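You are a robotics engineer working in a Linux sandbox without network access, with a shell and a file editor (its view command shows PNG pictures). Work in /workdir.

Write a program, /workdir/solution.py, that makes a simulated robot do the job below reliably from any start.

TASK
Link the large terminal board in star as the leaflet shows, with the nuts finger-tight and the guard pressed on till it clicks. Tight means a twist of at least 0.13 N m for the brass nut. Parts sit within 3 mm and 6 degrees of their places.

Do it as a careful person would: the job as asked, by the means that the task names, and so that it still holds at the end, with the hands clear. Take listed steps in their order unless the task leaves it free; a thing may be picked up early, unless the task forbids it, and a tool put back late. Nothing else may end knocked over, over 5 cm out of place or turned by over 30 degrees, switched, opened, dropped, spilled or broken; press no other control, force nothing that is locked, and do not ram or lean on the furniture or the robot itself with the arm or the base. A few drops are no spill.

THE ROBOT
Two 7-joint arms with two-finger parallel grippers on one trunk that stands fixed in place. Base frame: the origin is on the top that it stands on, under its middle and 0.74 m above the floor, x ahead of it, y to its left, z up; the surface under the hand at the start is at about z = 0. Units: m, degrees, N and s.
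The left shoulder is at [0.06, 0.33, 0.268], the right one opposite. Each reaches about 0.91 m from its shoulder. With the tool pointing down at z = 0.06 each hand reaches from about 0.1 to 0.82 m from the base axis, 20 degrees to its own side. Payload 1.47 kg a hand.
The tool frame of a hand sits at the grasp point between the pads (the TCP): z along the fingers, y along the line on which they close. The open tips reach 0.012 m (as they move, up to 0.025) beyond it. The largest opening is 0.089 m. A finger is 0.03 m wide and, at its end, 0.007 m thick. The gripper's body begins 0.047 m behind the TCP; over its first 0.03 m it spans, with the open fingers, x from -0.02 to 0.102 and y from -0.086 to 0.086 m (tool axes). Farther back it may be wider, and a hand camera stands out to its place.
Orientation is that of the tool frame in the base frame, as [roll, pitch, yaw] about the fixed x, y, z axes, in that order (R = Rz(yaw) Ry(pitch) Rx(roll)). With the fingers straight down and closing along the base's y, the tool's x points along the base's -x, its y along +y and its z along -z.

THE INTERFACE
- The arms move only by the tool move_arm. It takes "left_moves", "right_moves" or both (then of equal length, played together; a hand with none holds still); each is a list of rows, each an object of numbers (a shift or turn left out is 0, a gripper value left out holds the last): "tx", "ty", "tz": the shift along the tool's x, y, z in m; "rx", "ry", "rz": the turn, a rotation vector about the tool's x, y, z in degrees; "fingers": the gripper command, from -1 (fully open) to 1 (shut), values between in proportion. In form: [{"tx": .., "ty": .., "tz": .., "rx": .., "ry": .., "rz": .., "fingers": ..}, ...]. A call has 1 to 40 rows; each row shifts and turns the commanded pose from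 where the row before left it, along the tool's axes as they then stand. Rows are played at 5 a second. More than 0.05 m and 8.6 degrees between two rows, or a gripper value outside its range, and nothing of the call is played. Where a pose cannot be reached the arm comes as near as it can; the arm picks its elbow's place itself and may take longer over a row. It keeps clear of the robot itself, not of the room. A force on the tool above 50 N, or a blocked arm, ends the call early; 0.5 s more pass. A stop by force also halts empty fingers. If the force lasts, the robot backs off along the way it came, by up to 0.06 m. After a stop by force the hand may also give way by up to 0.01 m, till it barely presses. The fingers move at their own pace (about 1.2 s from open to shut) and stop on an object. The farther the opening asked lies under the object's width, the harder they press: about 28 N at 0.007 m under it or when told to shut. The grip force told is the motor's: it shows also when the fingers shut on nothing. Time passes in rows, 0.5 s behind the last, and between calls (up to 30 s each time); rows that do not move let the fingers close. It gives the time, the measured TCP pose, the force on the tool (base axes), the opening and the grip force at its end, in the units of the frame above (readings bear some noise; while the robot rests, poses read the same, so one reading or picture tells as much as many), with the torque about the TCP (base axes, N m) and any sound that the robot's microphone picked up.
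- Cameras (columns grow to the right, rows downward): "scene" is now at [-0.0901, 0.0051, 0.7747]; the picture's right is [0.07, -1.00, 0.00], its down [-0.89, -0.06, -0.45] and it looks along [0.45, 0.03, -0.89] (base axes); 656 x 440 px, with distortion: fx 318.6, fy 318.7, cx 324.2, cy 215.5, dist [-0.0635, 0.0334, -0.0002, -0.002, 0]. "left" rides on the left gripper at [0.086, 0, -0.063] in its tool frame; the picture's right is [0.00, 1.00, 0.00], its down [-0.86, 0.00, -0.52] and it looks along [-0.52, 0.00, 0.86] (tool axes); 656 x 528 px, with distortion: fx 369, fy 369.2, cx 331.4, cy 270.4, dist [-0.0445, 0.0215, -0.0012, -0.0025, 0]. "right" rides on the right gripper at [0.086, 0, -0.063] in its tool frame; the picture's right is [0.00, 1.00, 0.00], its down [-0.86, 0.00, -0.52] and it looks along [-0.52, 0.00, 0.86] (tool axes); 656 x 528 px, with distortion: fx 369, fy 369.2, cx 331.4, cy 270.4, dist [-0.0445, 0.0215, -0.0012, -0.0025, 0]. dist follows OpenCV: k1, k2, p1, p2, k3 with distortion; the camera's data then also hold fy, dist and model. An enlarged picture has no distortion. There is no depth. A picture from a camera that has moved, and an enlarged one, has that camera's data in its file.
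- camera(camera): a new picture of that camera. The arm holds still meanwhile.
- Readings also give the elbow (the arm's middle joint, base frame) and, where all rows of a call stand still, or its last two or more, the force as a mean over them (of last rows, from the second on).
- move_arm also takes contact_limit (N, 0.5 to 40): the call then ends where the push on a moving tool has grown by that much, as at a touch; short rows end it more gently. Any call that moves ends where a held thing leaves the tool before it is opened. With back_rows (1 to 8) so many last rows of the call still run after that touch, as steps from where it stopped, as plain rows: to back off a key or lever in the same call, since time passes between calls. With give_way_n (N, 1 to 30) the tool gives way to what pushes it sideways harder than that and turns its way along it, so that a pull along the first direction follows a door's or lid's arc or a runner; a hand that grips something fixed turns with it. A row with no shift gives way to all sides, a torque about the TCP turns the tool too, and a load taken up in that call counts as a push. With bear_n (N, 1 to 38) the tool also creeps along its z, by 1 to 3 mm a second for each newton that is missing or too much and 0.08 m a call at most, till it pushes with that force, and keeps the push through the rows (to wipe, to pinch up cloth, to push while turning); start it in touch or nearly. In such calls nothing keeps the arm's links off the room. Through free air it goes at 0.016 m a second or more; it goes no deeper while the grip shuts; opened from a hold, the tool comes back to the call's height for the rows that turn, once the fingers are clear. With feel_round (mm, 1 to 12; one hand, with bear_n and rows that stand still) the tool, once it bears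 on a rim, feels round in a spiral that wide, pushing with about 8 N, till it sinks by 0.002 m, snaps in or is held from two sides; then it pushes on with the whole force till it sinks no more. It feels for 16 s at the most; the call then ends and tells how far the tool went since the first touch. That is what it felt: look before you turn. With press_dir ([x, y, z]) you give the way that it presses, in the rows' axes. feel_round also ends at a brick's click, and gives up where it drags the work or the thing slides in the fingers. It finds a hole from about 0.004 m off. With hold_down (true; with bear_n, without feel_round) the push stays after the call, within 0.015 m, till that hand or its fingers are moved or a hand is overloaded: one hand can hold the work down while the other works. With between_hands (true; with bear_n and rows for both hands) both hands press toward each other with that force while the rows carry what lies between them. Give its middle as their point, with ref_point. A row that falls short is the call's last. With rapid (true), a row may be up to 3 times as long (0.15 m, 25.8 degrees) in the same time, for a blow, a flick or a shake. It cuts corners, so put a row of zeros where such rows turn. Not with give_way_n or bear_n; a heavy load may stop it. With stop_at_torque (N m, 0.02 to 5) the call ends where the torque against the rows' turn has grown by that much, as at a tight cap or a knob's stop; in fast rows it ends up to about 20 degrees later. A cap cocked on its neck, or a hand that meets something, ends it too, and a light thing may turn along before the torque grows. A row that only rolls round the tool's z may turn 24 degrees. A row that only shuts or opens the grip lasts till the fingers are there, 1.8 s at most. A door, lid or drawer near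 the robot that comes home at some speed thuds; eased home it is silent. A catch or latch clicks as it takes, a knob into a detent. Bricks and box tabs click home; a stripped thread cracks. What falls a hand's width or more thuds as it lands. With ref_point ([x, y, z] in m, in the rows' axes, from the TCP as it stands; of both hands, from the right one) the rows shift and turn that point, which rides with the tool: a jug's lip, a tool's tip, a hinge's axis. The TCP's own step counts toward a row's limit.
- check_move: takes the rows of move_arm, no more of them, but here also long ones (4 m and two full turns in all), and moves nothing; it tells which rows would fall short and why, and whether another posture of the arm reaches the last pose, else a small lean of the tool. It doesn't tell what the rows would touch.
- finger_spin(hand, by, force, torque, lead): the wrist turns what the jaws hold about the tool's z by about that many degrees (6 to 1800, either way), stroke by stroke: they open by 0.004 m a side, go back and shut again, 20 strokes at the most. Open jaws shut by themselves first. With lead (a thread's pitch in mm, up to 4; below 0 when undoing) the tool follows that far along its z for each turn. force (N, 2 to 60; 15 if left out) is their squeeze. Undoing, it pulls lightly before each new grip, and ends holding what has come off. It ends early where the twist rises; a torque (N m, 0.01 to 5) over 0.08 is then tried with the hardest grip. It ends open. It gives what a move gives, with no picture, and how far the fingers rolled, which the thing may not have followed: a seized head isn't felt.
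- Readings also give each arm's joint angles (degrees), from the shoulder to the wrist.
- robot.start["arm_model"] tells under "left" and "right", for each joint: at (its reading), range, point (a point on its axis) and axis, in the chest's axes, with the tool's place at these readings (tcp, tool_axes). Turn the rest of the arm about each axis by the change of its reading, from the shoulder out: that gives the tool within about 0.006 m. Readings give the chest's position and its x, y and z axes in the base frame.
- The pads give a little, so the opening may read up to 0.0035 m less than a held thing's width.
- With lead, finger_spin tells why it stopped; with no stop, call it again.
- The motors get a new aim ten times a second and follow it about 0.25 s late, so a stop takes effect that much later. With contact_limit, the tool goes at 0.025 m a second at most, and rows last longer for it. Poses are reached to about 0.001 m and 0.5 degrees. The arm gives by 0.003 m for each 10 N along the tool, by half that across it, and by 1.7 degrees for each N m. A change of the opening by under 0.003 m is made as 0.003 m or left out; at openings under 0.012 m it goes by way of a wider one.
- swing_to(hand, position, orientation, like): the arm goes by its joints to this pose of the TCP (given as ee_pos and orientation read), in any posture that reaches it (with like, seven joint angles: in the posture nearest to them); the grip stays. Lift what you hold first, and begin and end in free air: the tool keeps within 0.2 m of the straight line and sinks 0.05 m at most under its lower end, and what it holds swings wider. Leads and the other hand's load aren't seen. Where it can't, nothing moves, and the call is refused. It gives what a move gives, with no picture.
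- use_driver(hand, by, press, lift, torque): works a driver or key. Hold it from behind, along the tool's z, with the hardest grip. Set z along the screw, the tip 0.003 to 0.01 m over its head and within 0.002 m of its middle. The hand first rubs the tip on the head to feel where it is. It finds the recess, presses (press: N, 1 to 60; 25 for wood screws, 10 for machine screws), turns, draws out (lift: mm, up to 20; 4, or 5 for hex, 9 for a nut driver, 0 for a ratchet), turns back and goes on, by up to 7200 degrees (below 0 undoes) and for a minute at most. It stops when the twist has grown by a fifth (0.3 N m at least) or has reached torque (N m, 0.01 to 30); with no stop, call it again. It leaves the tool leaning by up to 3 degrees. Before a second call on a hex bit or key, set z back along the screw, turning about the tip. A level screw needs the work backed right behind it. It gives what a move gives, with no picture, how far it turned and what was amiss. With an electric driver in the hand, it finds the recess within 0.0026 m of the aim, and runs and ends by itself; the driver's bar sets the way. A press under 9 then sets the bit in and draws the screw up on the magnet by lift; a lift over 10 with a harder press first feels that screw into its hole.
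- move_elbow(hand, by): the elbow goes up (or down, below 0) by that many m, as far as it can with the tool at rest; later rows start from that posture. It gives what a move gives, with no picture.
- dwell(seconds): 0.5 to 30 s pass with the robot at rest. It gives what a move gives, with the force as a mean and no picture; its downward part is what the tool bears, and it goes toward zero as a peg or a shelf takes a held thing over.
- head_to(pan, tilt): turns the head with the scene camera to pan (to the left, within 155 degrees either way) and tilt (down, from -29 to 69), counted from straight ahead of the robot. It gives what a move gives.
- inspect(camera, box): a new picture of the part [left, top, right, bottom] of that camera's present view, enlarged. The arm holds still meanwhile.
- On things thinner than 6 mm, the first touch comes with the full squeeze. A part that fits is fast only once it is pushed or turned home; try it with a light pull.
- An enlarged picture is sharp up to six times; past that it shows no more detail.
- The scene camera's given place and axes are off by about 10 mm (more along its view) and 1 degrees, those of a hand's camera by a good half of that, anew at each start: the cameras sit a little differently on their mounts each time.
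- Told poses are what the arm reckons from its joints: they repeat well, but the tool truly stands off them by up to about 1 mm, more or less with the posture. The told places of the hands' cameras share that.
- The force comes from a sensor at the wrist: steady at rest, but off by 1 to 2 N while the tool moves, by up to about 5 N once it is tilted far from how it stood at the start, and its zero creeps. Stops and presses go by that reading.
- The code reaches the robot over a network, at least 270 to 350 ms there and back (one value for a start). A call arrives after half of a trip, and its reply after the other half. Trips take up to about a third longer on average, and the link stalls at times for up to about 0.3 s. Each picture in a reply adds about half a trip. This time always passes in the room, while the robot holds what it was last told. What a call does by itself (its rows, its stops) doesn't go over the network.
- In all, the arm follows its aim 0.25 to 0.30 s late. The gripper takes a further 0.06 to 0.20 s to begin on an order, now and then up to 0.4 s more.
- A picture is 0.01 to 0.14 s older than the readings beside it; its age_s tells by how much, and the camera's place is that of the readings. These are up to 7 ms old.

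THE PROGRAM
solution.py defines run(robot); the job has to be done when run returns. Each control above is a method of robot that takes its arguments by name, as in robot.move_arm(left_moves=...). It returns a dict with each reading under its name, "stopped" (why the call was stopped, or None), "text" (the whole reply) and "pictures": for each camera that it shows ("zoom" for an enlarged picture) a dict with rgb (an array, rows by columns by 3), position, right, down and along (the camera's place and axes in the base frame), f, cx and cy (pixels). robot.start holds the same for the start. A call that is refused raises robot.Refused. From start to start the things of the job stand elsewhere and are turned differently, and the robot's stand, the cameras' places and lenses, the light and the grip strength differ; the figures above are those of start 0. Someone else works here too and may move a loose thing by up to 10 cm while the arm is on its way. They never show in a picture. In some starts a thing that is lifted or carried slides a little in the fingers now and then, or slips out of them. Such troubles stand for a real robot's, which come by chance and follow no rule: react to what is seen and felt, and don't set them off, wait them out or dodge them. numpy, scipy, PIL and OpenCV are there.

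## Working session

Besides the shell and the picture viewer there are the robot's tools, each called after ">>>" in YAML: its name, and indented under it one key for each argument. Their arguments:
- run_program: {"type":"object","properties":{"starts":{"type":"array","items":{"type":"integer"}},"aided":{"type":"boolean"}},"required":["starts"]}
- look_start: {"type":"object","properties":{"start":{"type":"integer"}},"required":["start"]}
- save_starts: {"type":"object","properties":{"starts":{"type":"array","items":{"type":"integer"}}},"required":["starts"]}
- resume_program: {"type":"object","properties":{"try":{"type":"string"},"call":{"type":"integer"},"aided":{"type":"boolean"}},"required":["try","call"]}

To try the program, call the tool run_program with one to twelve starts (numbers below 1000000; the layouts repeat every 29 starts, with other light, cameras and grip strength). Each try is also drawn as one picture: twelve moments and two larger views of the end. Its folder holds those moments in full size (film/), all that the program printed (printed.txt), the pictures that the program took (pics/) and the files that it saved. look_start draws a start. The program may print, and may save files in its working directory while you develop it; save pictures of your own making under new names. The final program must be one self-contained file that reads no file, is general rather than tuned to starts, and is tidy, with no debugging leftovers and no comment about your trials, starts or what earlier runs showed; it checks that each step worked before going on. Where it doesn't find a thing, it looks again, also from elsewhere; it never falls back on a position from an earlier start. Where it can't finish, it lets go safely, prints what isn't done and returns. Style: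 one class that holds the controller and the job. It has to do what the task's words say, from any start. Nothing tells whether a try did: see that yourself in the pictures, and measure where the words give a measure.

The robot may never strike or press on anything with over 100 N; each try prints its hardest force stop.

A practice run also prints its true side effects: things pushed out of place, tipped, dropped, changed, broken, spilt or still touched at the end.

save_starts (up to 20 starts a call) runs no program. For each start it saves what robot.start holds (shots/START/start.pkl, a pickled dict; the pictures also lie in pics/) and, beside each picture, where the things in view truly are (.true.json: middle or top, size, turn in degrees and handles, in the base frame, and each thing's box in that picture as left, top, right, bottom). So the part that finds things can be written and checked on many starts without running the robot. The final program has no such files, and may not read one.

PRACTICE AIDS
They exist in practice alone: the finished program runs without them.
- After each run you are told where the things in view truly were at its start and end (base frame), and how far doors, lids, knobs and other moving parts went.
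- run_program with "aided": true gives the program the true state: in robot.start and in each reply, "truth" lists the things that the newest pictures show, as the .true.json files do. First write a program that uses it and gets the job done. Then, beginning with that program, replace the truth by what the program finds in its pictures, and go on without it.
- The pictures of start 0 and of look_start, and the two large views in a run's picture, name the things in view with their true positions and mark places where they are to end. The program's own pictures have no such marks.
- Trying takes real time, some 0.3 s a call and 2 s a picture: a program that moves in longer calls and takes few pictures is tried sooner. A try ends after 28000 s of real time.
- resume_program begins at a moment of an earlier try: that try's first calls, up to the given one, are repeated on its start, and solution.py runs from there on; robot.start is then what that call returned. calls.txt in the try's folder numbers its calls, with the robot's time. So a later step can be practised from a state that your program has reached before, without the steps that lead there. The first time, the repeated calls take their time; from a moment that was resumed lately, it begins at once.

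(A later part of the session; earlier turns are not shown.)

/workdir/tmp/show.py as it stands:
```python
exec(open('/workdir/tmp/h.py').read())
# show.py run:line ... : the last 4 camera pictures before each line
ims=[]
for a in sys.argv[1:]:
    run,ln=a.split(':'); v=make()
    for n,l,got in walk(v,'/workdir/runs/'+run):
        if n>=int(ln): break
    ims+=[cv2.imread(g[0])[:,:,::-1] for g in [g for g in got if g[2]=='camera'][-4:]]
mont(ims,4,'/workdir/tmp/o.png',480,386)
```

View /workdir/tmp/o.png

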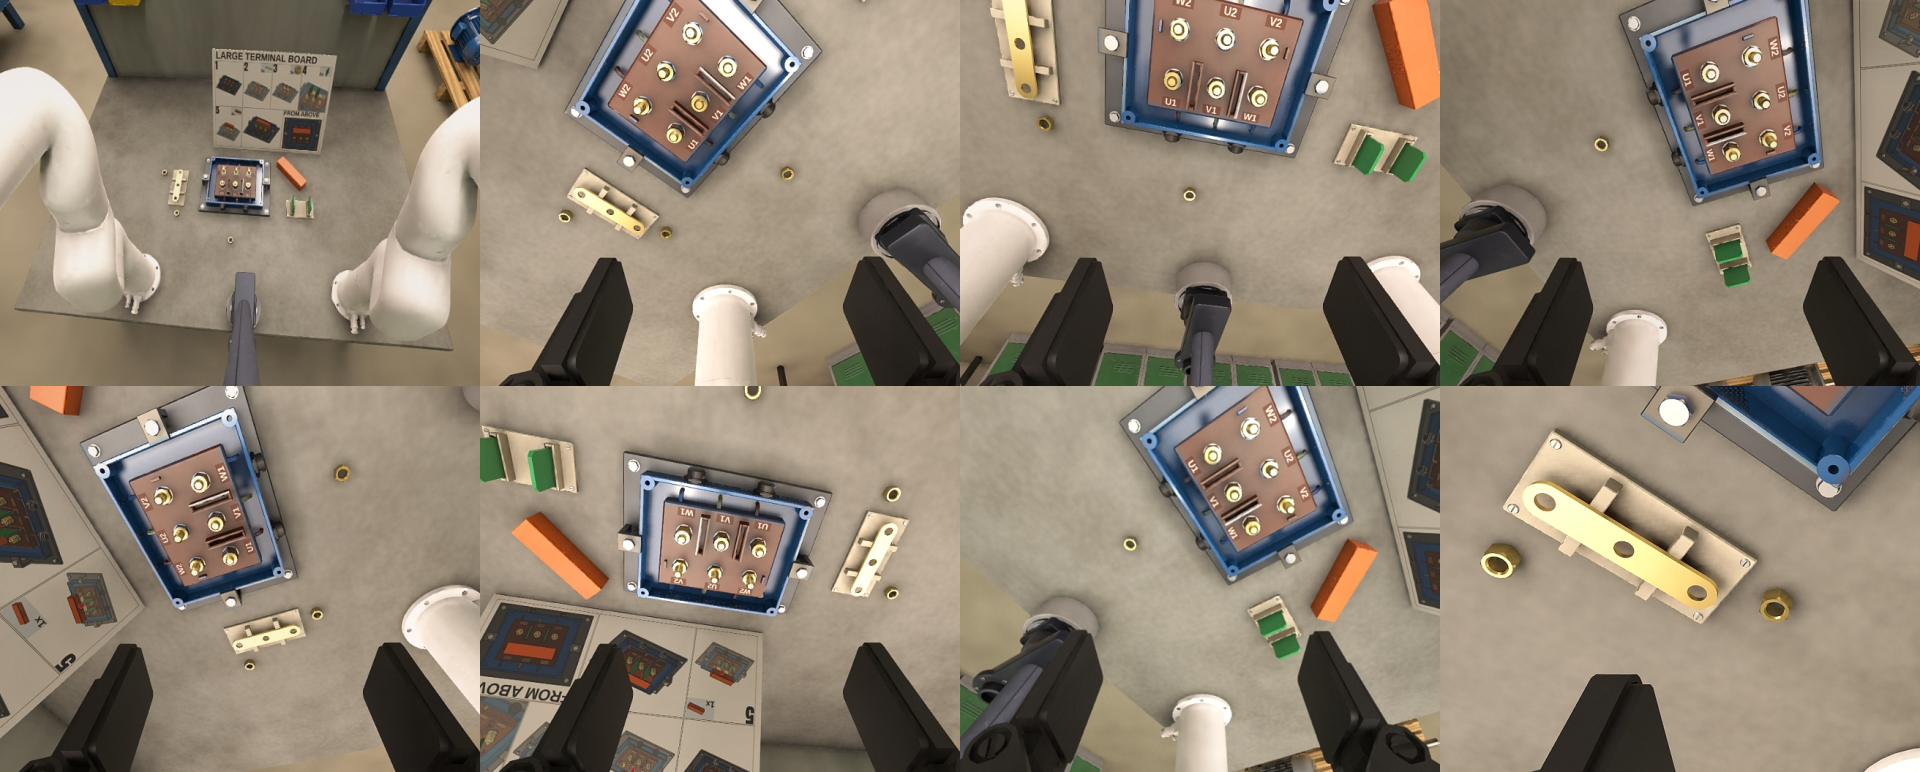

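```bash
cd /workdir; f() { grep -n -v "^  #" runs/034_start$1/log.txt | grep -v "fix_board\|> pick\|< pick\|> carry\|> insert\|> press\|< match\|settle\|fix_scene\|> lay\|< lay_\|> screw" | sed 's/  */ /g' | cut -c1-150 | grep -B$2 -m$3 "FAILED $4"; }; echo == 277; f 277 44 1 nut; echo == 279; f 279 26 1 nut; echo == 280; f 280 17 2 nut; echo == 275; f 275 22 1 barrier
```

```text
== 277
262:> study nut [ 364.3 -146. 45.9]
283:< study = [ 364.2 -146. 46. -91.5 -0.2 49.9] err [1.2 0. 1. ] yaw 0.5 tilt 49 q [0.67, 0.94] (11.8s)
284:< plan_grasp nut = right cost 154 gap 31.6 grip 2 [ 373.2 -146.2 65. 178.5 0. 0. ] (10.5s)
285:< drags 0
291:< take nut = False (0.0s)
292:> study nut [ 364.2 -146. 46. ]
313:< study = [ 364.4 -146.1 45.9 -139.3 41.2 31. ] err [ 1.4 -0.1 0.9] yaw 12.7 tilt 49 q [0.66, 0.92] (13.1s)
314:< plan_grasp nut = right cost 165 gap 31.6 grip 2 [ 373.4 -146.3 64.9 -1.4 0. 0. ] (10.3s)
320:< take nut = False (0.0s)
321:> study nut [ 364.4 -146.1 45.9]
342:< study = [ 364.3 -145.8 46. 137.2 41.5 -30.2] err [1.3 0.2 1. ] yaw -10.8 tilt 49 q [0.69, 0.93] (12.7s)
343:< plan_grasp nut = right cost 200 gap 31.6 grip 2 [ 373.3 -146. 65. -1.3 0. 0. ] (11.4s)
349:< take nut = False (0.0s)
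350:> study nut [ 364.3 -145.8 46. ]
371:< study = [ 364. -146. 45.7 40.6 -41. -30.9] err [ 1. -0. 0.7] yaw 12.6 tilt 49 q [0.67, 0.93] (13.1s)
372:< plan_grasp nut = right cost 181 gap 24.6 grip 2 [ 353.3 -145.8 66.9 178.6 52. 0. ] (10.8s)
373:< drags 0
379:< take nut = False (0.0s)
380:> study nut [ 364. -146. 45.7]
418:< study = [ 364.1 -146.4 46.2 88.9 0.3 -49.6] err [ 1.1 -0.4 1.2] yaw 0.9 tilt 49 q [0.66, 0.91] (14.0s)
419:< plan_grasp nut = right cost 197 gap 31.6 grip 2 [ 376.1 -146.7 65.2 178.9 0. 0. ] (11.1s)
425:< take nut = False (0.0s)
426:> study nut [ 364.1 -146.4 46.2]
459:< study = [ 363.7 -146.1 45.7 86.2 -2.4 -49.9] err [ 0.7 -0.1 0.7] yaw -1.8 tilt 49 q [0.68, 0.93] (13.8s)
460:< plan_grasp nut = right cost 220 gap 24.6 grip 2 [ 353. -145.4 66.9 176.2 52. 0. ] (13.6s)
466:< take nut = False (0.0s)
467:> study nut [ 363.7 -146.1 45.7]
500:< study = [ 363.7 -146.2 45.7 130.6 39. -34.7] err [ 0.7 -0.2 0.7] yaw -17.4 tilt 49 q [0.67, 0.92] (14.5s)
501:< plan_grasp nut = right cost 267 gap 24.6 grip 2 [ 352.9 -146.7 66.8 170.1 51.8 -6.3] (12.0s)
502:< drags 0
508:< take nut = False (0.0s)
509:> study nut [ 363.7 -146.2 45.7]
546:< study = [ 363.9 -146.5 45.8 89.1 0. -49.5] err [ 0.9 -0.5 0.8] yaw 1.1 tilt 49 q [0.69, 0.91] (15.0s)
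547:< plan_grasp nut = right cost 244 gap 31.6 grip 2 [ 375.9 -146.7 64.8 179.1 0. 0. ] (11.8s)
553:< take nut = False (0.0s)
554:> study nut [ 363.9 -146.5 45.8]
591:< study = [ 364.1 -146.5 46. -140.1 41.4 30.4] err [ 1.1 -0.5 1. ] yaw 11.9 tilt 49 q [0.68, 0.92] (14.6s)
604:< plan_grasp nut = right cost 288 gap 31.6 grip 2 [ 376.1 -146.9 65. 178.2 0. 0. ] (12.0s)
610:< take nut = False (0.0s)
611:> study nut [ 364.1 -146.5 46. ]
648:< study = [ 363.7 -146.2 45.7 -173. 49.2 6.6] err [ 0.7 -0.2 0.7] yaw -22.0 tilt 49 q [0.69, 0.84] (13.9s)
669:< plan_grasp nut = left cost 288 gap 29 grip 1 [ 364.9 -144.2 71.7 4.3 -27.9 -4.9] (13.7s)
670:< drags 0
678:< take nut = False (0.0s)
679:< FAILED nut dev: search cut short
== 279
429:< carry = None (0.9s)
431:> study nut [388.4 125.9 111.2]
464:< study = [377.1 166.3 5.3 70.6 -0.4 -0. ] err [0.1 0.3 0.3] yaw -0.4 tilt 0 q [0.65, 0.92] (14.0s)
465:< plan_grasp nut = left cost 7 gap 29 grip 0 [ 377.1 166.3 27.3 -109.4 0. 0. ] (3.0s)
472:< take nut = True (0.0s)
497:< carry = [ 22.5 -45. 61. -60. 0. 0. ] (1.5s)
502:< check_hold = None moved [-0. 0. 0. 0. 0. 0.] err [-0.4 -0. 0.1] yaw -0.3 tilt 1 (1.4s)
505:< insert = True (1.5s)
515:< run_down = [9.00, False] (0.0s)
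521:< seen_at nut = [-0.6 -0.2 8.4 -0.4 -0. 0.1] q 0.95 (0.2s)
528:< run_down = [8.43, False] (0.0s)
534:< seen_at nut = [ 0.5 -0.4 8.6 2.7 0.2 0.2] q 0.94 (0.2s)
541:< run_down = [8.65, False] (0.0s)
547:< seen_at nut = [-0.5 -0.2 8.5 2.3 -0.2 0.1] q 0.96 (0.2s)
553:< unscrew = None (0.0s)
554:< screw_home = False (0.7s)
556:> study nut [ 381.1 -143.3 114.6]
570:< study = None q [0.45] (13.0s)
582:> study nut [364.3 93.7 5. ]
593:< study = None q [0.38] (12.8s)
594:> study nut [318.3 117.7 5. ]
603:< study = None q [0.4] (12.6s)
604:> study nut [360.4 -40.3 0.1]
613:< study = None q [0.42] (12.5s)
631:> study nut [ 308.3 -282.3 5. ]
652:< study = None q [0.51, 0.38] (13.7s)
661:< FAILED nut no nut is to be seen
== 280
244:< plan_grasp nut = left cost 1 gap 29 grip 0 [449. 280.9 27. 164.7 0. 0. ] (2.0s)
250:< plan_grasp nut = left cost 0 gap 29 grip 0 [449.1 279.4 27. 164.6 0. 0. ] (1.9s)
256:< take nut = True (0.0s)
261:DROPPED nut 10
262:< carry = None (0.1s)
264:> study nut [383. 1.5 113.8]
273:< study = None q [0.41] (11.5s)
285:> study nut [363.9 214.8 5. ]
296:< study = None q [0.44] (11.8s)
297:> study nut [315.9 224.8 5. ]
306:< study = None q [0.35] (12.0s)
307:> study nut [359.7 60.8 0.1]
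316:< study = None q [0.37] (11.7s)
317:> study nut [360.2 -59.2 0.1]
338:< study = None q [0.48, 0.51] (13.6s)
343:> study nut [ 287.9 -185.2 5. ]
356:< study = None q [0.42] (11.8s)
382:< FAILED nut no nut is to be seen
383:> fit nut [ 22.5 -45. 52. 0. 0. 0. ]
493:> study nut [359.9 0.8 0.1]
502:< study = None q [0.35] (12.5s)
515:> study nut [363.9 202.8 5. ]
538:< study = None q [0.45, 0.21] (14.4s)
539:> study nut [315.9 226.8 5. ]
548:< study = None q [0.35] (12.7s)
549:> study nut [359.7 60.8 0.1]
570:< study = None q [0.45, 0.48] (13.7s)
571:> study nut [360.2 -59.2 0.1]
580:< study = None q [0.41] (12.3s)
585:> study nut [-10.1 304.8 5. ]
618:< study = None q [] (2.5s)
625:> study nut [ 285.9 -185.2 5. ]
638:< study = None q [0.43] (11.5s)
663:< FAILED nut no nut is to be seen
== 275
1113:< plan_grasp barrier = none (2.5s)
1114:< drags 96 113 [ 358.5 19.5 90.5 -179.7 0. 0. ] [53.6 31.2]
1120:> study barrier [357.3 34.8 51.4]
1141:< study = [ 357.2 34.8 51.7 -173.4 -43. 89.4] err [-1.8 -0.2 0.7] yaw -89.4 tilt 90 q [0.61, 0.74] (11.8s)
1142:< plan_grasp barrier = none (2.6s)
1143:< drags 96 113 [349.5 16.5 90.8 -89.7 0. 0. ] [53.6 31.2]
1149:> study barrier [357.2 34.8 51.7]
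1170:< study = [357.1 34.5 51.9 8.5 40.6 -87.3] err [-0.9 0.5 0.9] yaw -86.5 tilt 88 q [0.62, 0.72] (11.5s)
1176:< plan_grasp barrier = left cost 396 gap 60 grip 4 [ 345.2 33. 73.9 -173.2 0. 0. ] (2.9s)
1177:< drags 90 115 [ 346.5 49.5 91.3 -179.7 0. 0. ] [ 53.8 -30.8]
1183:> study barrier [357.1 34.5 51.9]
1204:< study = [358.4 34.5 51.6 6.8 43.1 -89.5] err [-0.6 0.5 0.6] yaw -89.2 tilt 90 q [0.52, 0.68] (11.3s)
1205:< plan_grasp barrier = left cost 397 gap 60 grip 4 [ 352. 33.7 76.7 -173.5 15. 0. ] (2.9s)
1211:< take barrier = False (0.0s)
1212:> study barrier [358.4 34.5 51.6]
1233:< study = [358.5 34.4 51.7 6.4 43.3 -89.8] err [-0.5 0.4 0.7] yaw -89.6 tilt 90 q [0.58, 0.68] (11.7s)
1238:< plan_grasp barrier = right cost 399 gap 60 grip 4 [352. 33.7 76.8 6.3 -15. 0. ] (2.7s)
1244:< take barrier = False (0.0s)
1245:> study barrier [358.5 34.4 51.7]
1266:< study = [357.5 34.8 51.4 6.4 43. -89.9] err [-1.5 0.8 0.4] yaw -89.6 tilt 90 q [0.62, 0.74] (11.5s)
1267:< plan_grasp barrier = none (2.5s)
1268:< drags 106 122 [ 367.5 19.5 84.6 -179.7 0. 0. ] [53.6 31.2]
1274:< FAILED barrier dev: search cut short
```

```bash
cd /workdir; sed -n '410,430p;472,556p' runs/034_start279/log.txt | sed 's/  */ /g' | grep -v "camera\|inspect\|fix_board" | cut -c1-260; grep -h "stopped" runs/034_start279/log.txt | grep finger_spin | tail -3 | cut -c100-500
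```

```text
< take nut = True (0.0s)
< pick = None (21.7s)
> carry [ 22.5 -45. 61. 0. 0. 0. ]
 #360 check: no left hand would fall short: row 2, 3 (row 2: joint 6 at its end (1 is at the shoulder); short by 0.009 m and 2.0 degrees; another posture of the arm r
 #361 check: no left hand would fall short: row 5, 6, 7 (row 5: joint 6 at its end (1 is at the shoulder); short by 0.01 m and 2.0 degrees; another posture of the arm
 #362 check: no left hand would fall short: row 2, 3, 4 (row 2: joint 5, 6 at its end (1 is at the shoulder); short by 0.131 m and 29.0 degrees; another posture of th
 #363 check: no left hand would fall short: row 4, 5, 6, 7 (row 4: joint 6 at its end (1 is at the shoulder); short by 0.078 m and 17.0 degrees; another posture of th
 #364 check: no left hand would fall short: row 2, 3 (row 2: joint 6 at its end (1 is at the shoulder); short by 0.006 m and 0.0 degrees; another posture of the arm r
 #365 check: no left hand would fall short: row 5, 6 (row 5: joint 6 at its end (1 is at the shoulder); short by 0.007 m and 0.0 degrees; another posture of the arm r
 #366 check: no left hand would fall short: row 2, 3 (row 2: joint 5, 6 at its end (1 is at the shoulder); short by 0.134 m and 5.0 degrees; another posture of the ar
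 #367 check: no left hand would fall short: row 4, 5, 6 (row 4: joint 6 at its end (1 is at the shoulder); short by 0.079 m and 3.0 degrees; another posture of the ar
 #368 check: no left hand would fall short: row 3, 4, 5 (row 3: joint 6, 7 at its end (1 is at the shoulder); short by 0.075 m and 31.0 degrees; another posture of th
 #369 check: no left hand would fall short: row 4, 5, 6, 7 (row 4: joint 6, 7 at its end (1 is at the shoulder); short by 0.003 m and 1.0 degrees; another posture of 
 #370 check: no left hand would fall short: row 3, 4, 5 (row 3: joint 6, 7 at its end (1 is at the shoulder); short by 0.151 m and 63.0 degrees; another posture of th
 #371 check: no left hand would fall short: row 3, 4, 5, 6, 7 (row 3: joint 6, 7 at its end (1 is at the shoulder); short by 0.006 m and 2.0 degrees; another posture 
 #372 check: no left hand would fall short: row 2, 3 (row 2: the arm is stretched; short by 0.004 m and 1.0 degrees; another posture of the arm reaches the last pose)
 #374 t1001 move_arm l [4] [ 388.2 125.7 111.5 -160.3 0. 0. ] F [ 0. -0.5 0.3] g31.2 ['heard: thud']
 #375 t1002 move_arm l [1] [ 388.4 125.9 111.2 -160.3 0. 0. ] F [ 0.2 -0.6 0.3] g0.0 
DROPPED nut 2
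< carry = None (0.9s)
> pick nut [ 22.5 -45. 61. 0. 0. 0. ]
< take nut = True (0.0s)
< pick = None (17.0s)
> carry [ 22.5 -45. 61. 0. 0. 0. ]
 #423 check: no left hand would fall short: row 3, 4, 5 (row 3: joint 6 at its end (1 is at the shoulder); short by 0.008 m and 3.0 degrees; another posture of the ar
 #424 check: no left hand would fall short: row 5, 6, 7 (row 5: joint 6 at its end (1 is at the shoulder); short by 0.008 m and 3.0 degrees; another posture of the ar
 #425 check: no left hand would fall short: row 3, 4, 5 (row 3: joint 5, 6 at its end (1 is at the shoulder); short by 0.131 m and 54.0 degrees; another posture of th
 #426 check: no left hand would fall short: row 4, 5, 6, 7 (row 4: joint 5, 6 at its end (1 is at the shoulder); short by 0.077 m and 31.0 degrees; another posture of
 #427 check: no left hand would fall short: row 2, 3 (row 2: joint 6 at its end (1 is at the shoulder); short by 0.007 m and 2.0 degrees; another posture of the arm r
 #428 check: no left hand would fall short: row 5, 6, 7 (row 5: joint 6 at its end (1 is at the shoulder); short by 0.009 m and 2.0 degrees; another posture of the ar
 #429 check: no left hand would fall short: row 2, 3 (row 2: joint 5, 6 at its end (1 is at the shoulder); short by 0.136 m and 31.0 degrees; another posture of the a
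 #430 check: no left hand would fall short: row 4, 5, 6 (row 4: joint 5, 6 at its end (1 is at the shoulder); short by 0.078 m and 17.0 degrees; another posture of th
 #431 check: no left hand would fall short: row 4, 5, 6 (row 4: joint 6, 7 at its end (1 is at the shoulder); short by 0.055 m and 34.0 degrees; another posture of th
 #432 check: no left hand would fall short: row 5, 6, 7 (row 5: joint 6, 7 at its end (1 is at the shoulder); short by 0.066 m and 36.0 degrees; another posture of th
 #433 check: no left hand would fall short: row 3, 4, 5, 6 (row 3: joint 5, 6 at its end (1 is at the shoulder); short by 0.027 m and 16.0 degrees; another posture of
 #434 check: no left hand would fall short: row 4, 5, 6, 7 (row 4: joint 5, 6 at its end (1 is at the shoulder); short by 0.077 m and 45.0 degrees; another posture of
 #435 check: no left hand would fall short: row 2, 3 (row 2: the arm is stretched; short by 0.006 m and 0.0 degrees; another posture of the arm reaches the last pose)
 #436 check: no left hand would fall short: row 5, 6 (row 5: the arm is stretched; short by 0.007 m and 0.0 degrees; another posture of the arm reaches the last pose)
 #437 check: no left hand would fall short: row 2, 3 (row 2: joint 5, 6 at its end (1 is at the shoulder); short by 0.133 m and 5.0 degrees; another posture of the ar
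 #438 check: no left hand would fall short: row 4, 5, 6 (row 4: joint 5, 6 at its end (1 is at the shoulder); short by 0.073 m and 2.0 degrees; another posture of the
 #439 check: no left hand would fall short: row 3, 4, 5, 6 (row 3: joint 6, 7 at its end (1 is at the shoulder); short by 0.005 m and 3.0 degrees; another posture of 
 #440 check: no left hand would fall short: row 4, 5, 6, 7 (row 4: joint 6, 7 at its end (1 is at the shoulder); short by 0.038 m and 30.0 degrees; another posture of
 #441 check: no left hand would fall short: row 3, 4, 5, 6 (row 3: joint 6, 7 at its end (1 is at the shoulder); short by 0.048 m and 38.0 degrees; another posture of
 #442 check: no left hand would fall short: row 3, 4, 5, 6, 7 (row 3: joint 6, 7 at its end (1 is at the shoulder); short by 0.005 m and 4.0 degrees; another posture 
 #444 t1085 move_arm l [12] [ 381. -144.6 112.6 -60.3 -1.2 0.1] F [ 0.1 -0.5 0.2] g16.7 
 #445 t1086 move_arm l [1] {'contact_limit': 5} [ 380.5 -144.9 113.3 -60.3 -1.2 0.1] F [ 0.5 -0.9 0.3] g16.7 ['left hand out of reach, approached as far as the arm can: row 1 (row 1: joint 6 at its end (1 is at the shoulder); short by 0.01 m and 1.0 degrees)']
< carry = [ 22.5 -45. 61. -60. 0. 0. ] (1.5s)
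> insert [ 22.5 -45. 61. -60. 0. 0. ]
< check_hold = None moved [-0. 0. 0. 0. 0. 0.] err [-0.4 -0. 0.1] yaw -0.3 tilt 1 (1.4s)
 #448 t1091 move_arm l [2] {'contact_limit': 8} [ 382.3 -143.6 94.3 -59.8 -0.5 0. ] F [ 0.1 -0.7 0.1] g16.7 
 #449 t1093 move_arm l [5] {'contact_limit': 4} [ 382.1 -144.7 83.9 -60.3 -0.5 0.1] F [ 1.6 -1.6 1. ] g16.7 ["stopped in row 5 (left hand): the force on the tool changed by as much as was asked; the commanded pose now lies on the row's line, as far along as th
< insert = True (1.5s)
 #450 t1095 move_arm l [1] [ 382.1 -144.7 83.8 -60.3 -0.5 0.1] F [ 0.7 -0.5 0.5] g26.2 
> screw_home [ 22.5 -45. 52. 0. 0. 0. ] [ 22.5 -45. 61. -60. 0. 0. ]
 #451 t1096 move_arm l [1] [ 381.2 -144. 101.9 -60.4 -0.8 0. ] F [ 0.9 -0.5 0.3] g26.2 
 #452 t1097 move_arm l [23] [ 381.2 -144. 100.4 -68.3 -0.6 -0.1] F [ 0.6 -0.8 0.3] g26.2 ['left hand out of reach, approached as far as the arm can: row 2 (row 2: joint 6 at its end (1 is at the shoulder); short by 0.002 m and 8.0 degrees)']
 #453 t1100 move_arm l [23] {'contact_limit': 8} [ 381.5 -143.9 102. -122.7 -0.4 0.5] F [ 0.6 -0.6 0.4] g26.2 ['left hand out of reach, approached as far as the arm can: row 8 (row 8: joint 6 at its end (1 is at the shoulder); short by 0.002 m and 8.0 degrees)
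 #454 t1102 move_arm l [18] {'contact_limit': 5} [ 381.3 -142.5 99. 174.6 -0.4 0.6] F [ 1. -1. 0.3] g26.2 ['left hand out of reach, approached as far as the arm can: row 9 (row 9: joint 6 at its end (1 is at the shoulder); short by 0.002 m and 8.0 degrees)']
 #455 t1105 finger_spin l [1080.0] {'lead': 1.5, 'torque': 0.2} [ 381.3 -142.5 99.1 174.6 -0.4 0.6] F [ 1. -1.3 0.4] g0.0 ['fingers rolled: 0.0', 'strokes: 0', 'stopped: the jaws are shut, and hold nothing']
 #456 t1106 move_arm l [1] [ 381.7 -142.8 90.4 174.7 -0.2 0.8] F [ 1.1 -0.5 11.3] g0.0 
 #457 t1109 finger_spin l [1080.0] {'lead': 1.5, 'torque': 0.2} [ 381.8 -142.9 90.6 174.6 -0.4 0.6] F [ 0.8 -0.9 0.6] g0.0 ['fingers rolled: 0.0', 'strokes: 0', 'stopped: the jaws are shut, and hold nothing']
< run_down = [9.00, False] (0.0s)
 #458 t1110 move_arm l [2] [ 381.3 -141.9 121.3 174.6 0.2 0.9] F [ 0.8 -0.6 0.2] g0.0 ['left hand out of reach, approached as far as the arm can: row 2 (row 2: joint 6 at its end (1 is at the shoulder); short by 0.029 m and 1.0 degrees)']
 #459 t1112 move_arm l [1] [ 381.5 -141.7 120.9 174.7 0.2 0.9] F [ 0.8 -0.8 0.2] g88.5 
< seen_at nut = [-0.6 -0.2 8.4 -0.4 -0. 0.1] q 0.95 (0.2s)
 #462 t1115 move_arm l [8] [ 380.2 -141.3 120.8 153.9 0.2 0.8] F [ 0.9 -0.3 0.5] g25.8 ['left hand out of reach, approached as far as the arm can: row 4 (row 4: joint 6 at its end (1 is at the shoulder); short by 0.002 m and 7.0 degrees)']
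 #463 t1117 move_arm l [6] {'contact_limit': 8} [ 380. -142. 122.1 143.6 0.6 0.6] F [ 0.9 -0.6 0.4] g25.8 ['left hand out of reach, approached as far as the arm can: row 2 (row 2: joint 6 at its end (1 is at the shoulder); short by 0.002 m and 3.0 degrees)']
 #464 t1119 move_arm l [10] {'contact_limit': 5} [ 380.4 -142.9 100.7 123.2 0.3 0.2] F [ 0.5 -0.6 0.3] g25.8 ['left hand out of reach, approached as far as the arm can: row 7 (row 7: joint 6 at its end (1 is at the shoulder); short by 0.005 m and 3.0 degrees)'
 #465 t1122 finger_spin l [1011.253083052519] {'lead': 1.5, 'torque': 0.2} [ 380.5 -142.9 100.9 123.2 0.3 0.2] F [ 0.4 -0.2 0.2] g0.0 ['fingers rolled: 0.0', 'strokes: 0', 'stopped: the jaws are shut, and hold nothing']
 #466 t1123 move_arm l [1] [ 380.4 -143. 90.5 123.2 0.5 0.2] F [ 0.5 -1.8 10.3] g0.0 
 #467 t1139 finger_spin l [1011.253083052519] {'lead': 1.5, 'torque': 0.2} [ 381.2 -142.6 91.4 -56.6 -0.3 0.1] F [ 0.9 -0.6 0.5] g0.0 ['fingers rolled: 0.0', 'strokes: 0', 'stopped: the grip shut on nothing']
< run_down = [8.43, False] (0.0s)
 #468 t1141 move_arm l [2] [ 380. -141. 121.3 -56.5 -0.7 -0. ] F [ 0.4 -0.3 0.6] g0.0 ['left hand out of reach, approached as far as the arm can: row 2 (row 2: joint 6 at its end (1 is at the shoulder); short by 0.029 m and 0.0 degrees)']
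 #469 t1143 move_arm l [1] [ 380.2 -140.9 121.2 -56.5 -0.7 -0. ] F [ 0.6 -0.5 0.9] g88.9 
< seen_at nut = [ 0.5 -0.4 8.6 2.7 0.2 0.2] q 0.94 (0.2s)
 #472 t1147 move_arm l [23] [ 380.9 -141.6 121.5 -119.4 -0.6 0.6] F [ 0.7 -0.5 0.7] g25.8 ['left hand out of reach, approached as far as the arm can: row 9 (row 9: joint 6 at its end (1 is at the shoulder); short by 0.002 m and 8.0 degrees)']
 #473 t1149 move_arm l [16] {'contact_limit': 8} [ 380.3 -140.3 121. -150.9 -0.6 0.5] F [ 0.7 -0.8 0. ] g25.8 ['left hand out of reach, approached as far as the arm can: row 5 (row 5: joint 6 at its end (1 is at the shoulder); short by 0.002 m and 8.0 degrees)
 #474 t1151 move_arm l [14] {'contact_limit': 5} [ 380.4 -141.7 110.4 169.9 0. 0.5] F [ 0.8 -0.5 0.2] g25.8 ['left hand out of reach, approached as far as the arm can: row 6 (row 6: joint 6 at its end (1 is at the shoulder); short by 0.004 m and 8.0 degrees)']
 #475 t1154 finger_spin l [1037.6968240646436] {'lead': 1.5, 'torque': 0.2} [ 380.4 -141.7 110.4 169.9 0. 0.5] F [ 0.6 -0.4 0.2] g0.0 ['fingers rolled: 0.0', 'strokes: 0', 'stopped: the jaws are shut, and hold nothing']
 #476 t1155 move_arm l [1] [ 380.4 -141.4 90.6 170. 0.2 0.5] F [-0.1 0.6 11.7] g0.0 
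 #477 t1158 finger_spin l [1037.6968240646436] {'lead': 1.5, 'torque': 0.2} [ 380. -141.2 90.8 169.9 0. 0.4] F [ 0.6 -0.6 0.1] g0.0 ['fingers rolled: 0.0', 'strokes: 0', 'stopped: the jaws are shut, and hold nothing']
< run_down = [8.65, False] (0.0s)
 #478 t1159 move_arm l [2] [ 379.7 -140.4 126.4 169.9 0.1 0.8] F [ 0.5 -1. -0.1] g0.0 ['left hand out of reach, approached as far as the arm can: row 2 (row 2: joint 6 at its end (1 is at the shoulder); short by 0.023 m and 0.0 degrees)']
 #479 t1161 move_arm l [1] [ 379.8 -140.2 126.1 169.9 0.1 0.7] F [ 0.9 -1. 0.1] g88.9 
< seen_at nut = [-0.5 -0.2 8.5 2.3 -0.2 0.1] q 0.96 (0.2s)
 #482 t1164 move_arm l [7] [ 379.5 -140.7 126.4 156.2 0.4 0.6] F [ 0.7 -0.1 0.3] g25.5 ['left hand out of reach, approached as far as the arm can: row 3 (row 3: joint 6 at its end (1 is at the shoulder); short by 0.002 m and 7.0 degrees)']
 #483 t1166 move_arm l [6] {'contact_limit': 8} [ 380.9 -142.1 128. 143.1 1. 0.4] F [ 0.9 -0.6 0.4] g25.5 ['left hand out of reach, approached as far as the arm can: row 3 (row 3: joint 6 at its end (1 is at the shoulder); short by 0.003 m and 7.0 degrees)']
 #484 t1170 move_arm l [12] {'contact_limit': 5} [ 381.2 -143.4 93.5 122.1 0.4 0.1] F [ 0.6 -0.6 0.6] g25.5 ['left hand out of reach, approached as far as the arm can: row 11 (row 11: joint 6 at its end (1 is at the shoulder); short by 0.006 m and 1.0 degrees)
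 #485 t1172 finger_spin l [-1080] {'lead': -1.5, 'torque': 0.6000000000000001} [ 381.2 -144. 93.7 122.1 0.4 0.1] F [ 1. -0.9 0.2] g0.0 ['fingers rolled: 0.0', 'strokes: 0', 'stopped: the jaws are shut, and hold nothing']
 #486 t1174 move_arm l [1] {'contact_limit': 10} [ 381.1 -143.3 114.6 122.1 0.9 0.5] F [ 0.7 -1. 0.7] g0.0 
< unscrew = None (0.0s)
< screw_home = False (0.7s)
> pick nut [ 22.5 -45. 61. 0. 0. 0. ]
> study nut [ 381.1 -143.3 114.6]
 169.9    0.     0.5] F [ 0.6 -0.4  0.2] g0.0 ['fingers rolled: 0.0', 'strokes: 0', 'stopped: the jaws are shut, and hold nothing']
 169.9    0.     0.4] F [ 0.6 -0.6  0.1] g0.0 ['fingers rolled: 0.0', 'strokes: 0', 'stopped: the jaws are shut, and hold nothing']
.7  122.1    0.4    0.1] F [ 1.  -0.9  0.2] g0.0 ['fingers rolled: 0.0', 'strokes: 0', 'stopped: the jaws are shut, and hold nothing']
```

```bash
cd /workdir; sed -n '284,291p;314,320p;372,379p' runs/034_start277/log.txt | sed 's/  */ /g' | cut -c1-170; python3 tmp/show.py 034_start277:283 034_start280:273 034_start275:1141
```

```text
< plan_grasp nut = right cost 154 gap 31.6 grip 2 [ 373.2 -146.2 65. 178.5 0. 0. ] (10.5s)
< drags 0
 #261 t703 move_arm r [15] [ 374.2 -125.6 139.9 178.4 -0.1 -0. ] F [ 0.8 0.1 -0.3] g88.8 
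 #262 t705 move_arm r [1] [ 372.5 -146.7 140.2 178.4 0. -0.1] F [ 0.6 0. -0.7] g31.6 
 #263 t708 move_arm r [3] {'contact_limit': 8} [ 374.1 -146. 85.5 178.5 0. -0.1] F [ 0.7 -0.1 -0.1] g31.6 
 #264 t710 move_arm r [6] {'contact_limit': 8} [ 372.9 -145.9 73.4 178.4 0. -0. ] F [1. 0.1 0. ] g31.6 ["stopped in row 6 (right hand): the force on the tool changed by a
 #265 t711 move_arm r [2] [ 372.7 -146.2 140.2 178.5 0.2 -0.1] F [0.6 0.2 0. ] g31.6 
< take nut = False (0.0s)
< plan_grasp nut = right cost 165 gap 31.6 grip 2 [ 373.4 -146.3 64.9 -1.4 0. 0. ] (10.3s)
 #295 t779 move_arm r [38] [ 372.9 -125.9 140.1 -0.8 0.4 0.1] F [0.3 0.1 0. ] g88.8 
 #296 t781 move_arm r [1] [ 373.4 -146.5 140.2 -1.4 -0.2 0. ] F [ 0.7 0. -0.2] g31.3 
 #297 t784 move_arm r [3] {'contact_limit': 8} [ 373.5 -145.7 84.6 -1.4 -0.2 0. ] F [ 0.5 0.1 -0.2] g31.3 
 #298 t786 move_arm r [5] {'contact_limit': 8} [ 372.7 -146.8 73.8 -1.4 -0.1 -0.1] F [ 0.1 -0.3 1. ] g31.3 ["stopped in row 5 (right hand): the force on the tool changed 
 #299 t787 move_arm r [2] [ 374.4 -146.4 140.1 -1.4 0.3 0.1] F [ 0.6 -0.1 -0.1] g31.3 
< take nut = False (0.0s)
< plan_grasp nut = right cost 181 gap 24.6 grip 2 [ 353.3 -145.8 66.9 178.6 52. 0. ] (10.8s)
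< drags 0
 #363 t919 move_arm r [24] [ 353.6 -125.7 141.7 178.5 52. -0.2] F [ 0.4 -0.4 0.3] g88.8 
 #364 t920 move_arm r [1] [ 353.3 -145.7 141.9 178.7 51.8 0.1] F [ 0.1 -0.4 0.1] g24.3 
 #365 t924 move_arm r [3] {'contact_limit': 8} [ 353.5 -146.1 87.3 178.8 52.2 0.4] F [ 0.1 -0.4 0.4] g24.3 
 #366 t927 move_arm r [6] {'contact_limit': 8} [ 353.9 -146. 71.5 177.9 51.9 -0.7] F [ 0.9 -0.1 0.9] g24.3 ["stopped in row 6 (right hand): the force on the tool changed 
 #367 t928 move_arm r [3] [ 353. -145.2 141.3 178.8 52. 0.4] F [ 0.4 -0.2 0.1] g24.3 
< take nut = False (0.0s)
```

View /workdir/tmp/o.png

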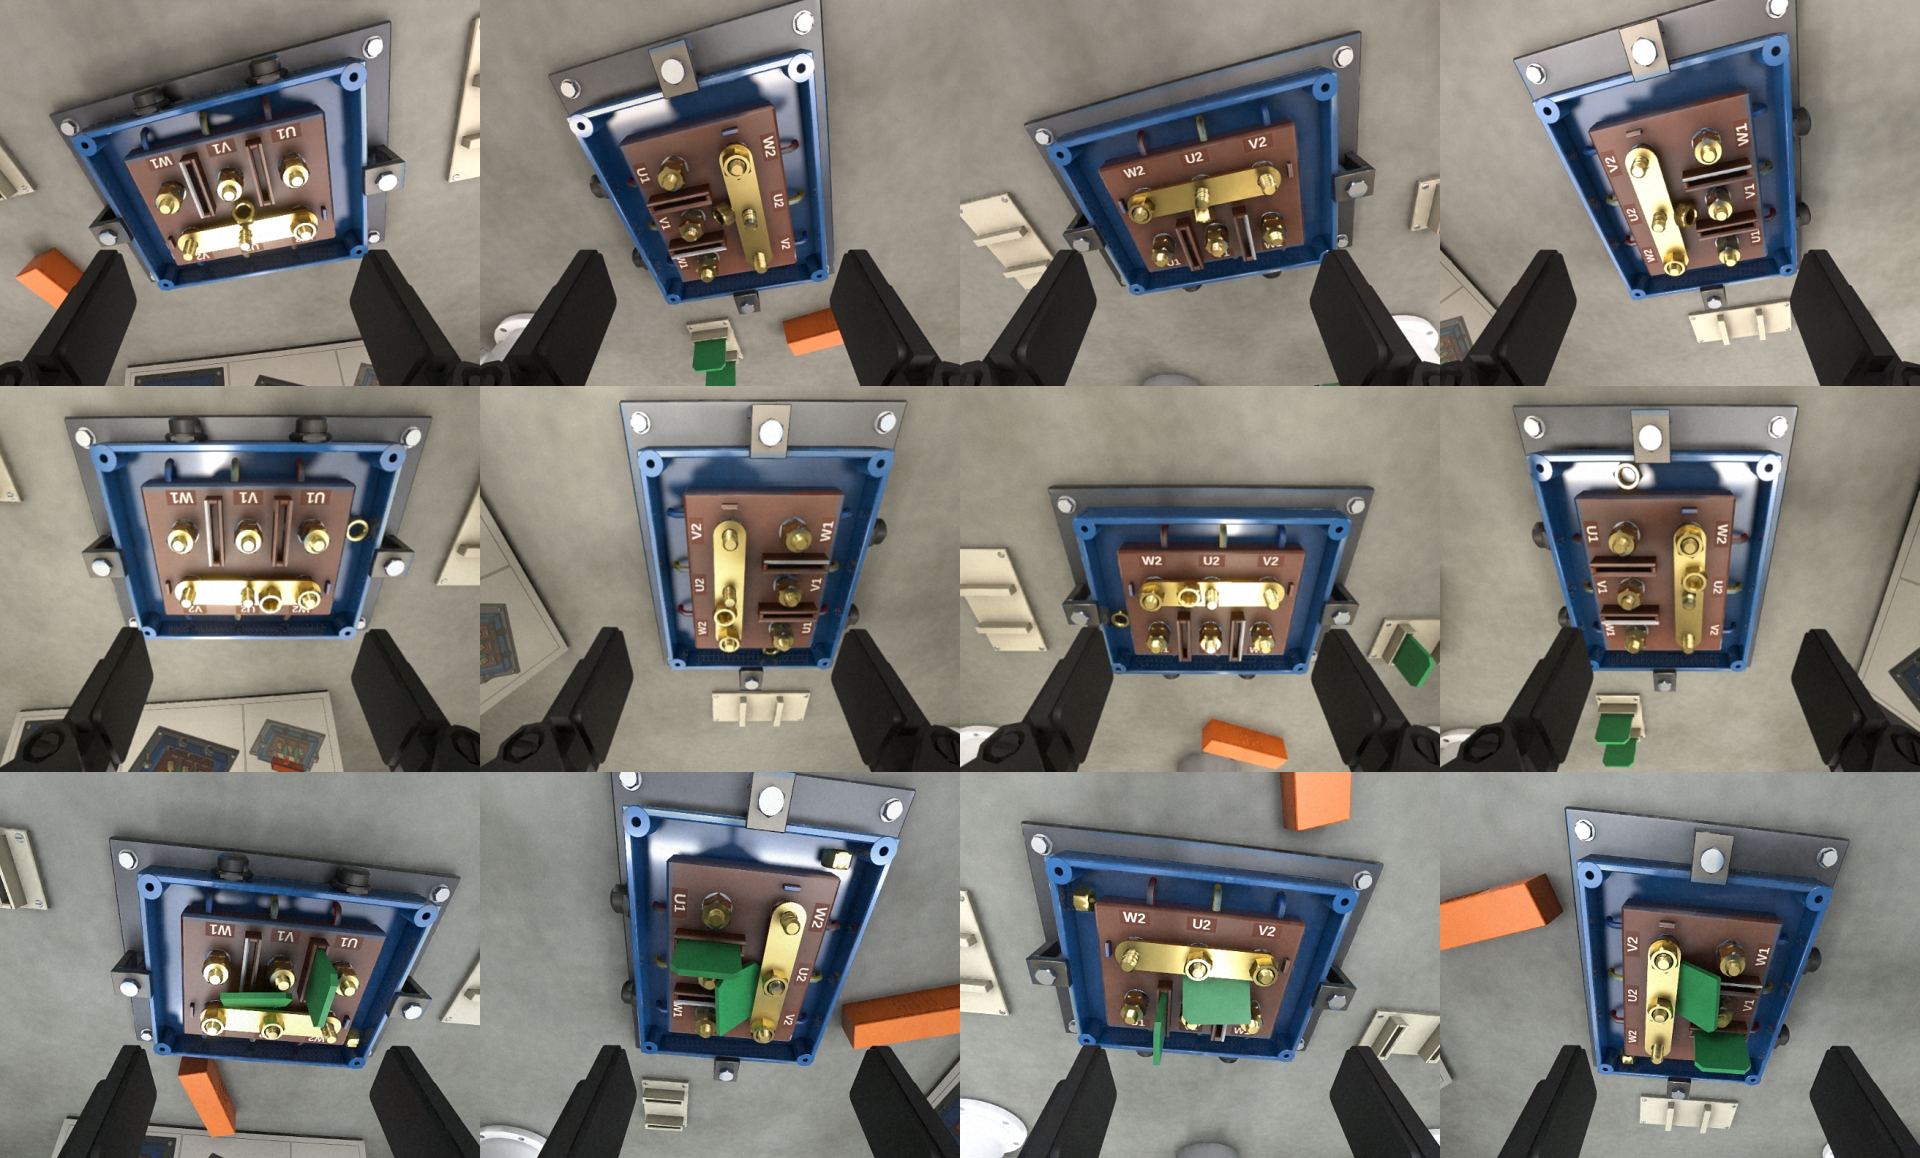

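```bash
cd /workdir; grep -c "joint 6 at its end\|joint 5, 6" runs/029_*/log.txt runs/032_*/log.txt runs/033*/log.txt runs/034*/log.txt | grep -v ":0"; grep -n "out of reach" runs/029_*/log.txt runs/032_*/log.txt runs/033*/log.txt| cut -c1-260 | head; grep -n "t9[0-9][0-9] \|t1000 " runs/034_start279/log.txt | tail -24 | sed 's/  */ /g' | cut -c1-150; head -c 1500 runs/034_start279/calls.txt
```

```text
runs/034_start279/log.txt:77
350: #299 t901 move_arm l [13] [ 444.8 212.8 101.7 -103.6 0. -0.1] F [ 0.3 -1. -0.1] g88.5 
356: #303 t907 move_arm l [12] [ 432.3 196.7 101.8 -164.7 -0.1 -0.1] F [ 0.2 -1.2 0.6] g88.5 
362: #307 t912 move_arm l [1] [ 427.7 216.6 102.3 -164.9 0.3 0.1] F [ 0.3 -0.5 0.3] g29.3 
363: #308 t916 move_arm l [3] {'contact_limit': 8} [ 427.3 216.4 47.5 -164.4 -0.2 -0.1] F [ 0.3 -0.9 0.2] g29.3 
364: #309 t918 move_arm l [6] {'contact_limit': 8} [ 427.3 215.5 26.1 -164.9 0.2 0.1] F [ 0.3 -0.6 0.4] g29.3 
365: #310 t920 move_arm l [1] [ 427.3 215.6 26.3 -164.9 0.3 0.1] F [ 0.3 -0.4 0.3] g6.5 
366: #311 t921 move_arm l [1] [ 427.3 215.6 26.3 -164.9 0.3 0.1] F [ 0.6 -0.5 0.3] g28.5 
367: #312 t923 move_arm l [3] [ 427.4 217.1 102.4 -164.4 -0.1 -0.1] F [ 0.2 -0.6 0.7] g28.9 
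370: #314 t927 move_arm l [16] [413.9 242.6 149.8 -62.5 0. 0.1] F [ 0.4 -0.7 0.3] g88.5 
372: #317 t932 move_arm l [14] [ 453. 229.6 149.6 -152. -0.4 0.2] F [-0.1 -0.8 0.2] g88.5 
374: #320 t936 move_arm l [14] [441.8 190.2 150.5 117.9 -0.1 0. ] F [ 0.6 -0.4 0.6] g88.5 
384: #331 t943 move_arm l [8] [455.5 208.1 149.9 162.6 -0.1 -0.2] F [ 0.5 -0.4 0.5] g88.5 
390: #338 t960 move_arm l [9] [383.7 139. 149.6 108.5 0.1 -0.3] F [ 0.3 -0.3 0.6] g88.5 
393: #342 t966 move_arm l [14] [ 406.5 184. 149.6 -161.5 -0.1 0.1] F [ 0.1 -0.7 0.5] g88.5 
396: #346 t971 move_arm l [14] [362.4 206.4 150.3 -71.9 0.1 -0. ] F [ 0.1 -0.3 0.4] g88.5 
399: #350 t975 move_arm l [8] [ 388.2 203.9 150.8 -116.7 -0.3 0. ] F [ 0.5 -0.5 0.2] g88.5 
404: #354 t982 move_arm l [10] [ 376.1 153.6 101. -168.3 -0.1 -0.2] F [ 0.4 -0.9 0.6] g88.5 
405: #355 t984 move_arm l [1] [ 373.6 172. 102.9 -168.8 0.1 -0.1] F [ 0.4 -0.5 0.3] g28.9 
406: #356 t987 move_arm l [3] {'contact_limit': 8} [ 373.4 172.5 47.3 -168.8 0.1 -0.1] F [ 0.3 -0.5 0.5] g28.9 
407: #357 t989 move_arm l [7] {'contact_limit': 8} [ 372.6 172.2 26.8 -168.3 -0.1 0.4] F [ 0.2 -0.7 0.1] g28.9 
408: #358 t991 move_arm l [1] [ 372.7 172.3 26.9 -168.3 -0.1 0.4] F [ 0.4 -0.8 0.4] g16.7 
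409: #359 t993 move_arm l [3] {'contact_limit': 20} [ 373. 172.8 49.3 -168.2 0. 0.4] F [ 0.3 -0.6 0.4] g16.7 
1 8.8 s move_arm
2 10.7 s move_arm
3 14.9 s swing_to
4 20.4 s move_arm
5 24.1 s swing_to
6 24.4 s camera
7 31.3 s swing_to
8 36.0 s move_arm
9 36.4 s check_move
10 41.1 s move_arm
11 41.5 s camera
12 42.1 s check_move
13 46.0 s move_arm
14 46.3 s camera
15 46.9 s check_move
16 50.8 s move_arm
17 51.1 s camera
18 51.7 s check_move
19 54.6 s move_arm
20 55.0 s camera
21 56.6 s move_arm
22 63.5 s move_arm
23 67.4 s swing_to
24 72.0 s swing_to
25 76.6 s move_arm
26 77.0 s check_move
27 81.4 s move_arm
28 81.7 s camera
29 82.3 s check_move
30 86.2 s move_arm
31 86.5 s camera
32 87.1 s check_move
33 91.0 s move_arm
34 91.4 s camera
35 92.0 s check_move
36 94.9 s move_arm
37 95.2 s camera
38 97.0 s move_arm
39 102.9 s move_arm
40 106.8 s swing_to
41 107.1 s camera
42 107.8 s inspect
43 110.3 s inspect
44 111.2 s inspect
45 112.3 s inspect
46 113.0 s inspect
47 113.8 s inspect
48 114.5 s inspect
49 115.3 s inspect
50 116.0 s inspect
51 116.6 s inspect
52 117.3 s inspect
53 123.1 s swing_to
54 127.8 s move_arm
55 128.2 s check_move
56 131.1 s move_arm
57 131.4 s camera
58 134.2 s check_move
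59 135.9 s move_arm
60 139.2 s move_arm
61 141.4 s move_arm
62 143.1 s move_arm
63 145.1 s move_arm
64 145.5 s check_move
65 145.9 s check_move
66 151.2 s move_arm
67 153.5 s move_arm
68 153.8 s camera
69 157.0 s move_arm
70 158.8 s move_arm
71 177.3 s move_arm
72 179.0 s move_arm
73 180.5 s move_arm
74 182.4 s move_arm
75 182.8 s camera
76 186.8 s check_move
77 189.5 s move_arm
78 189.9 s camera
7
```

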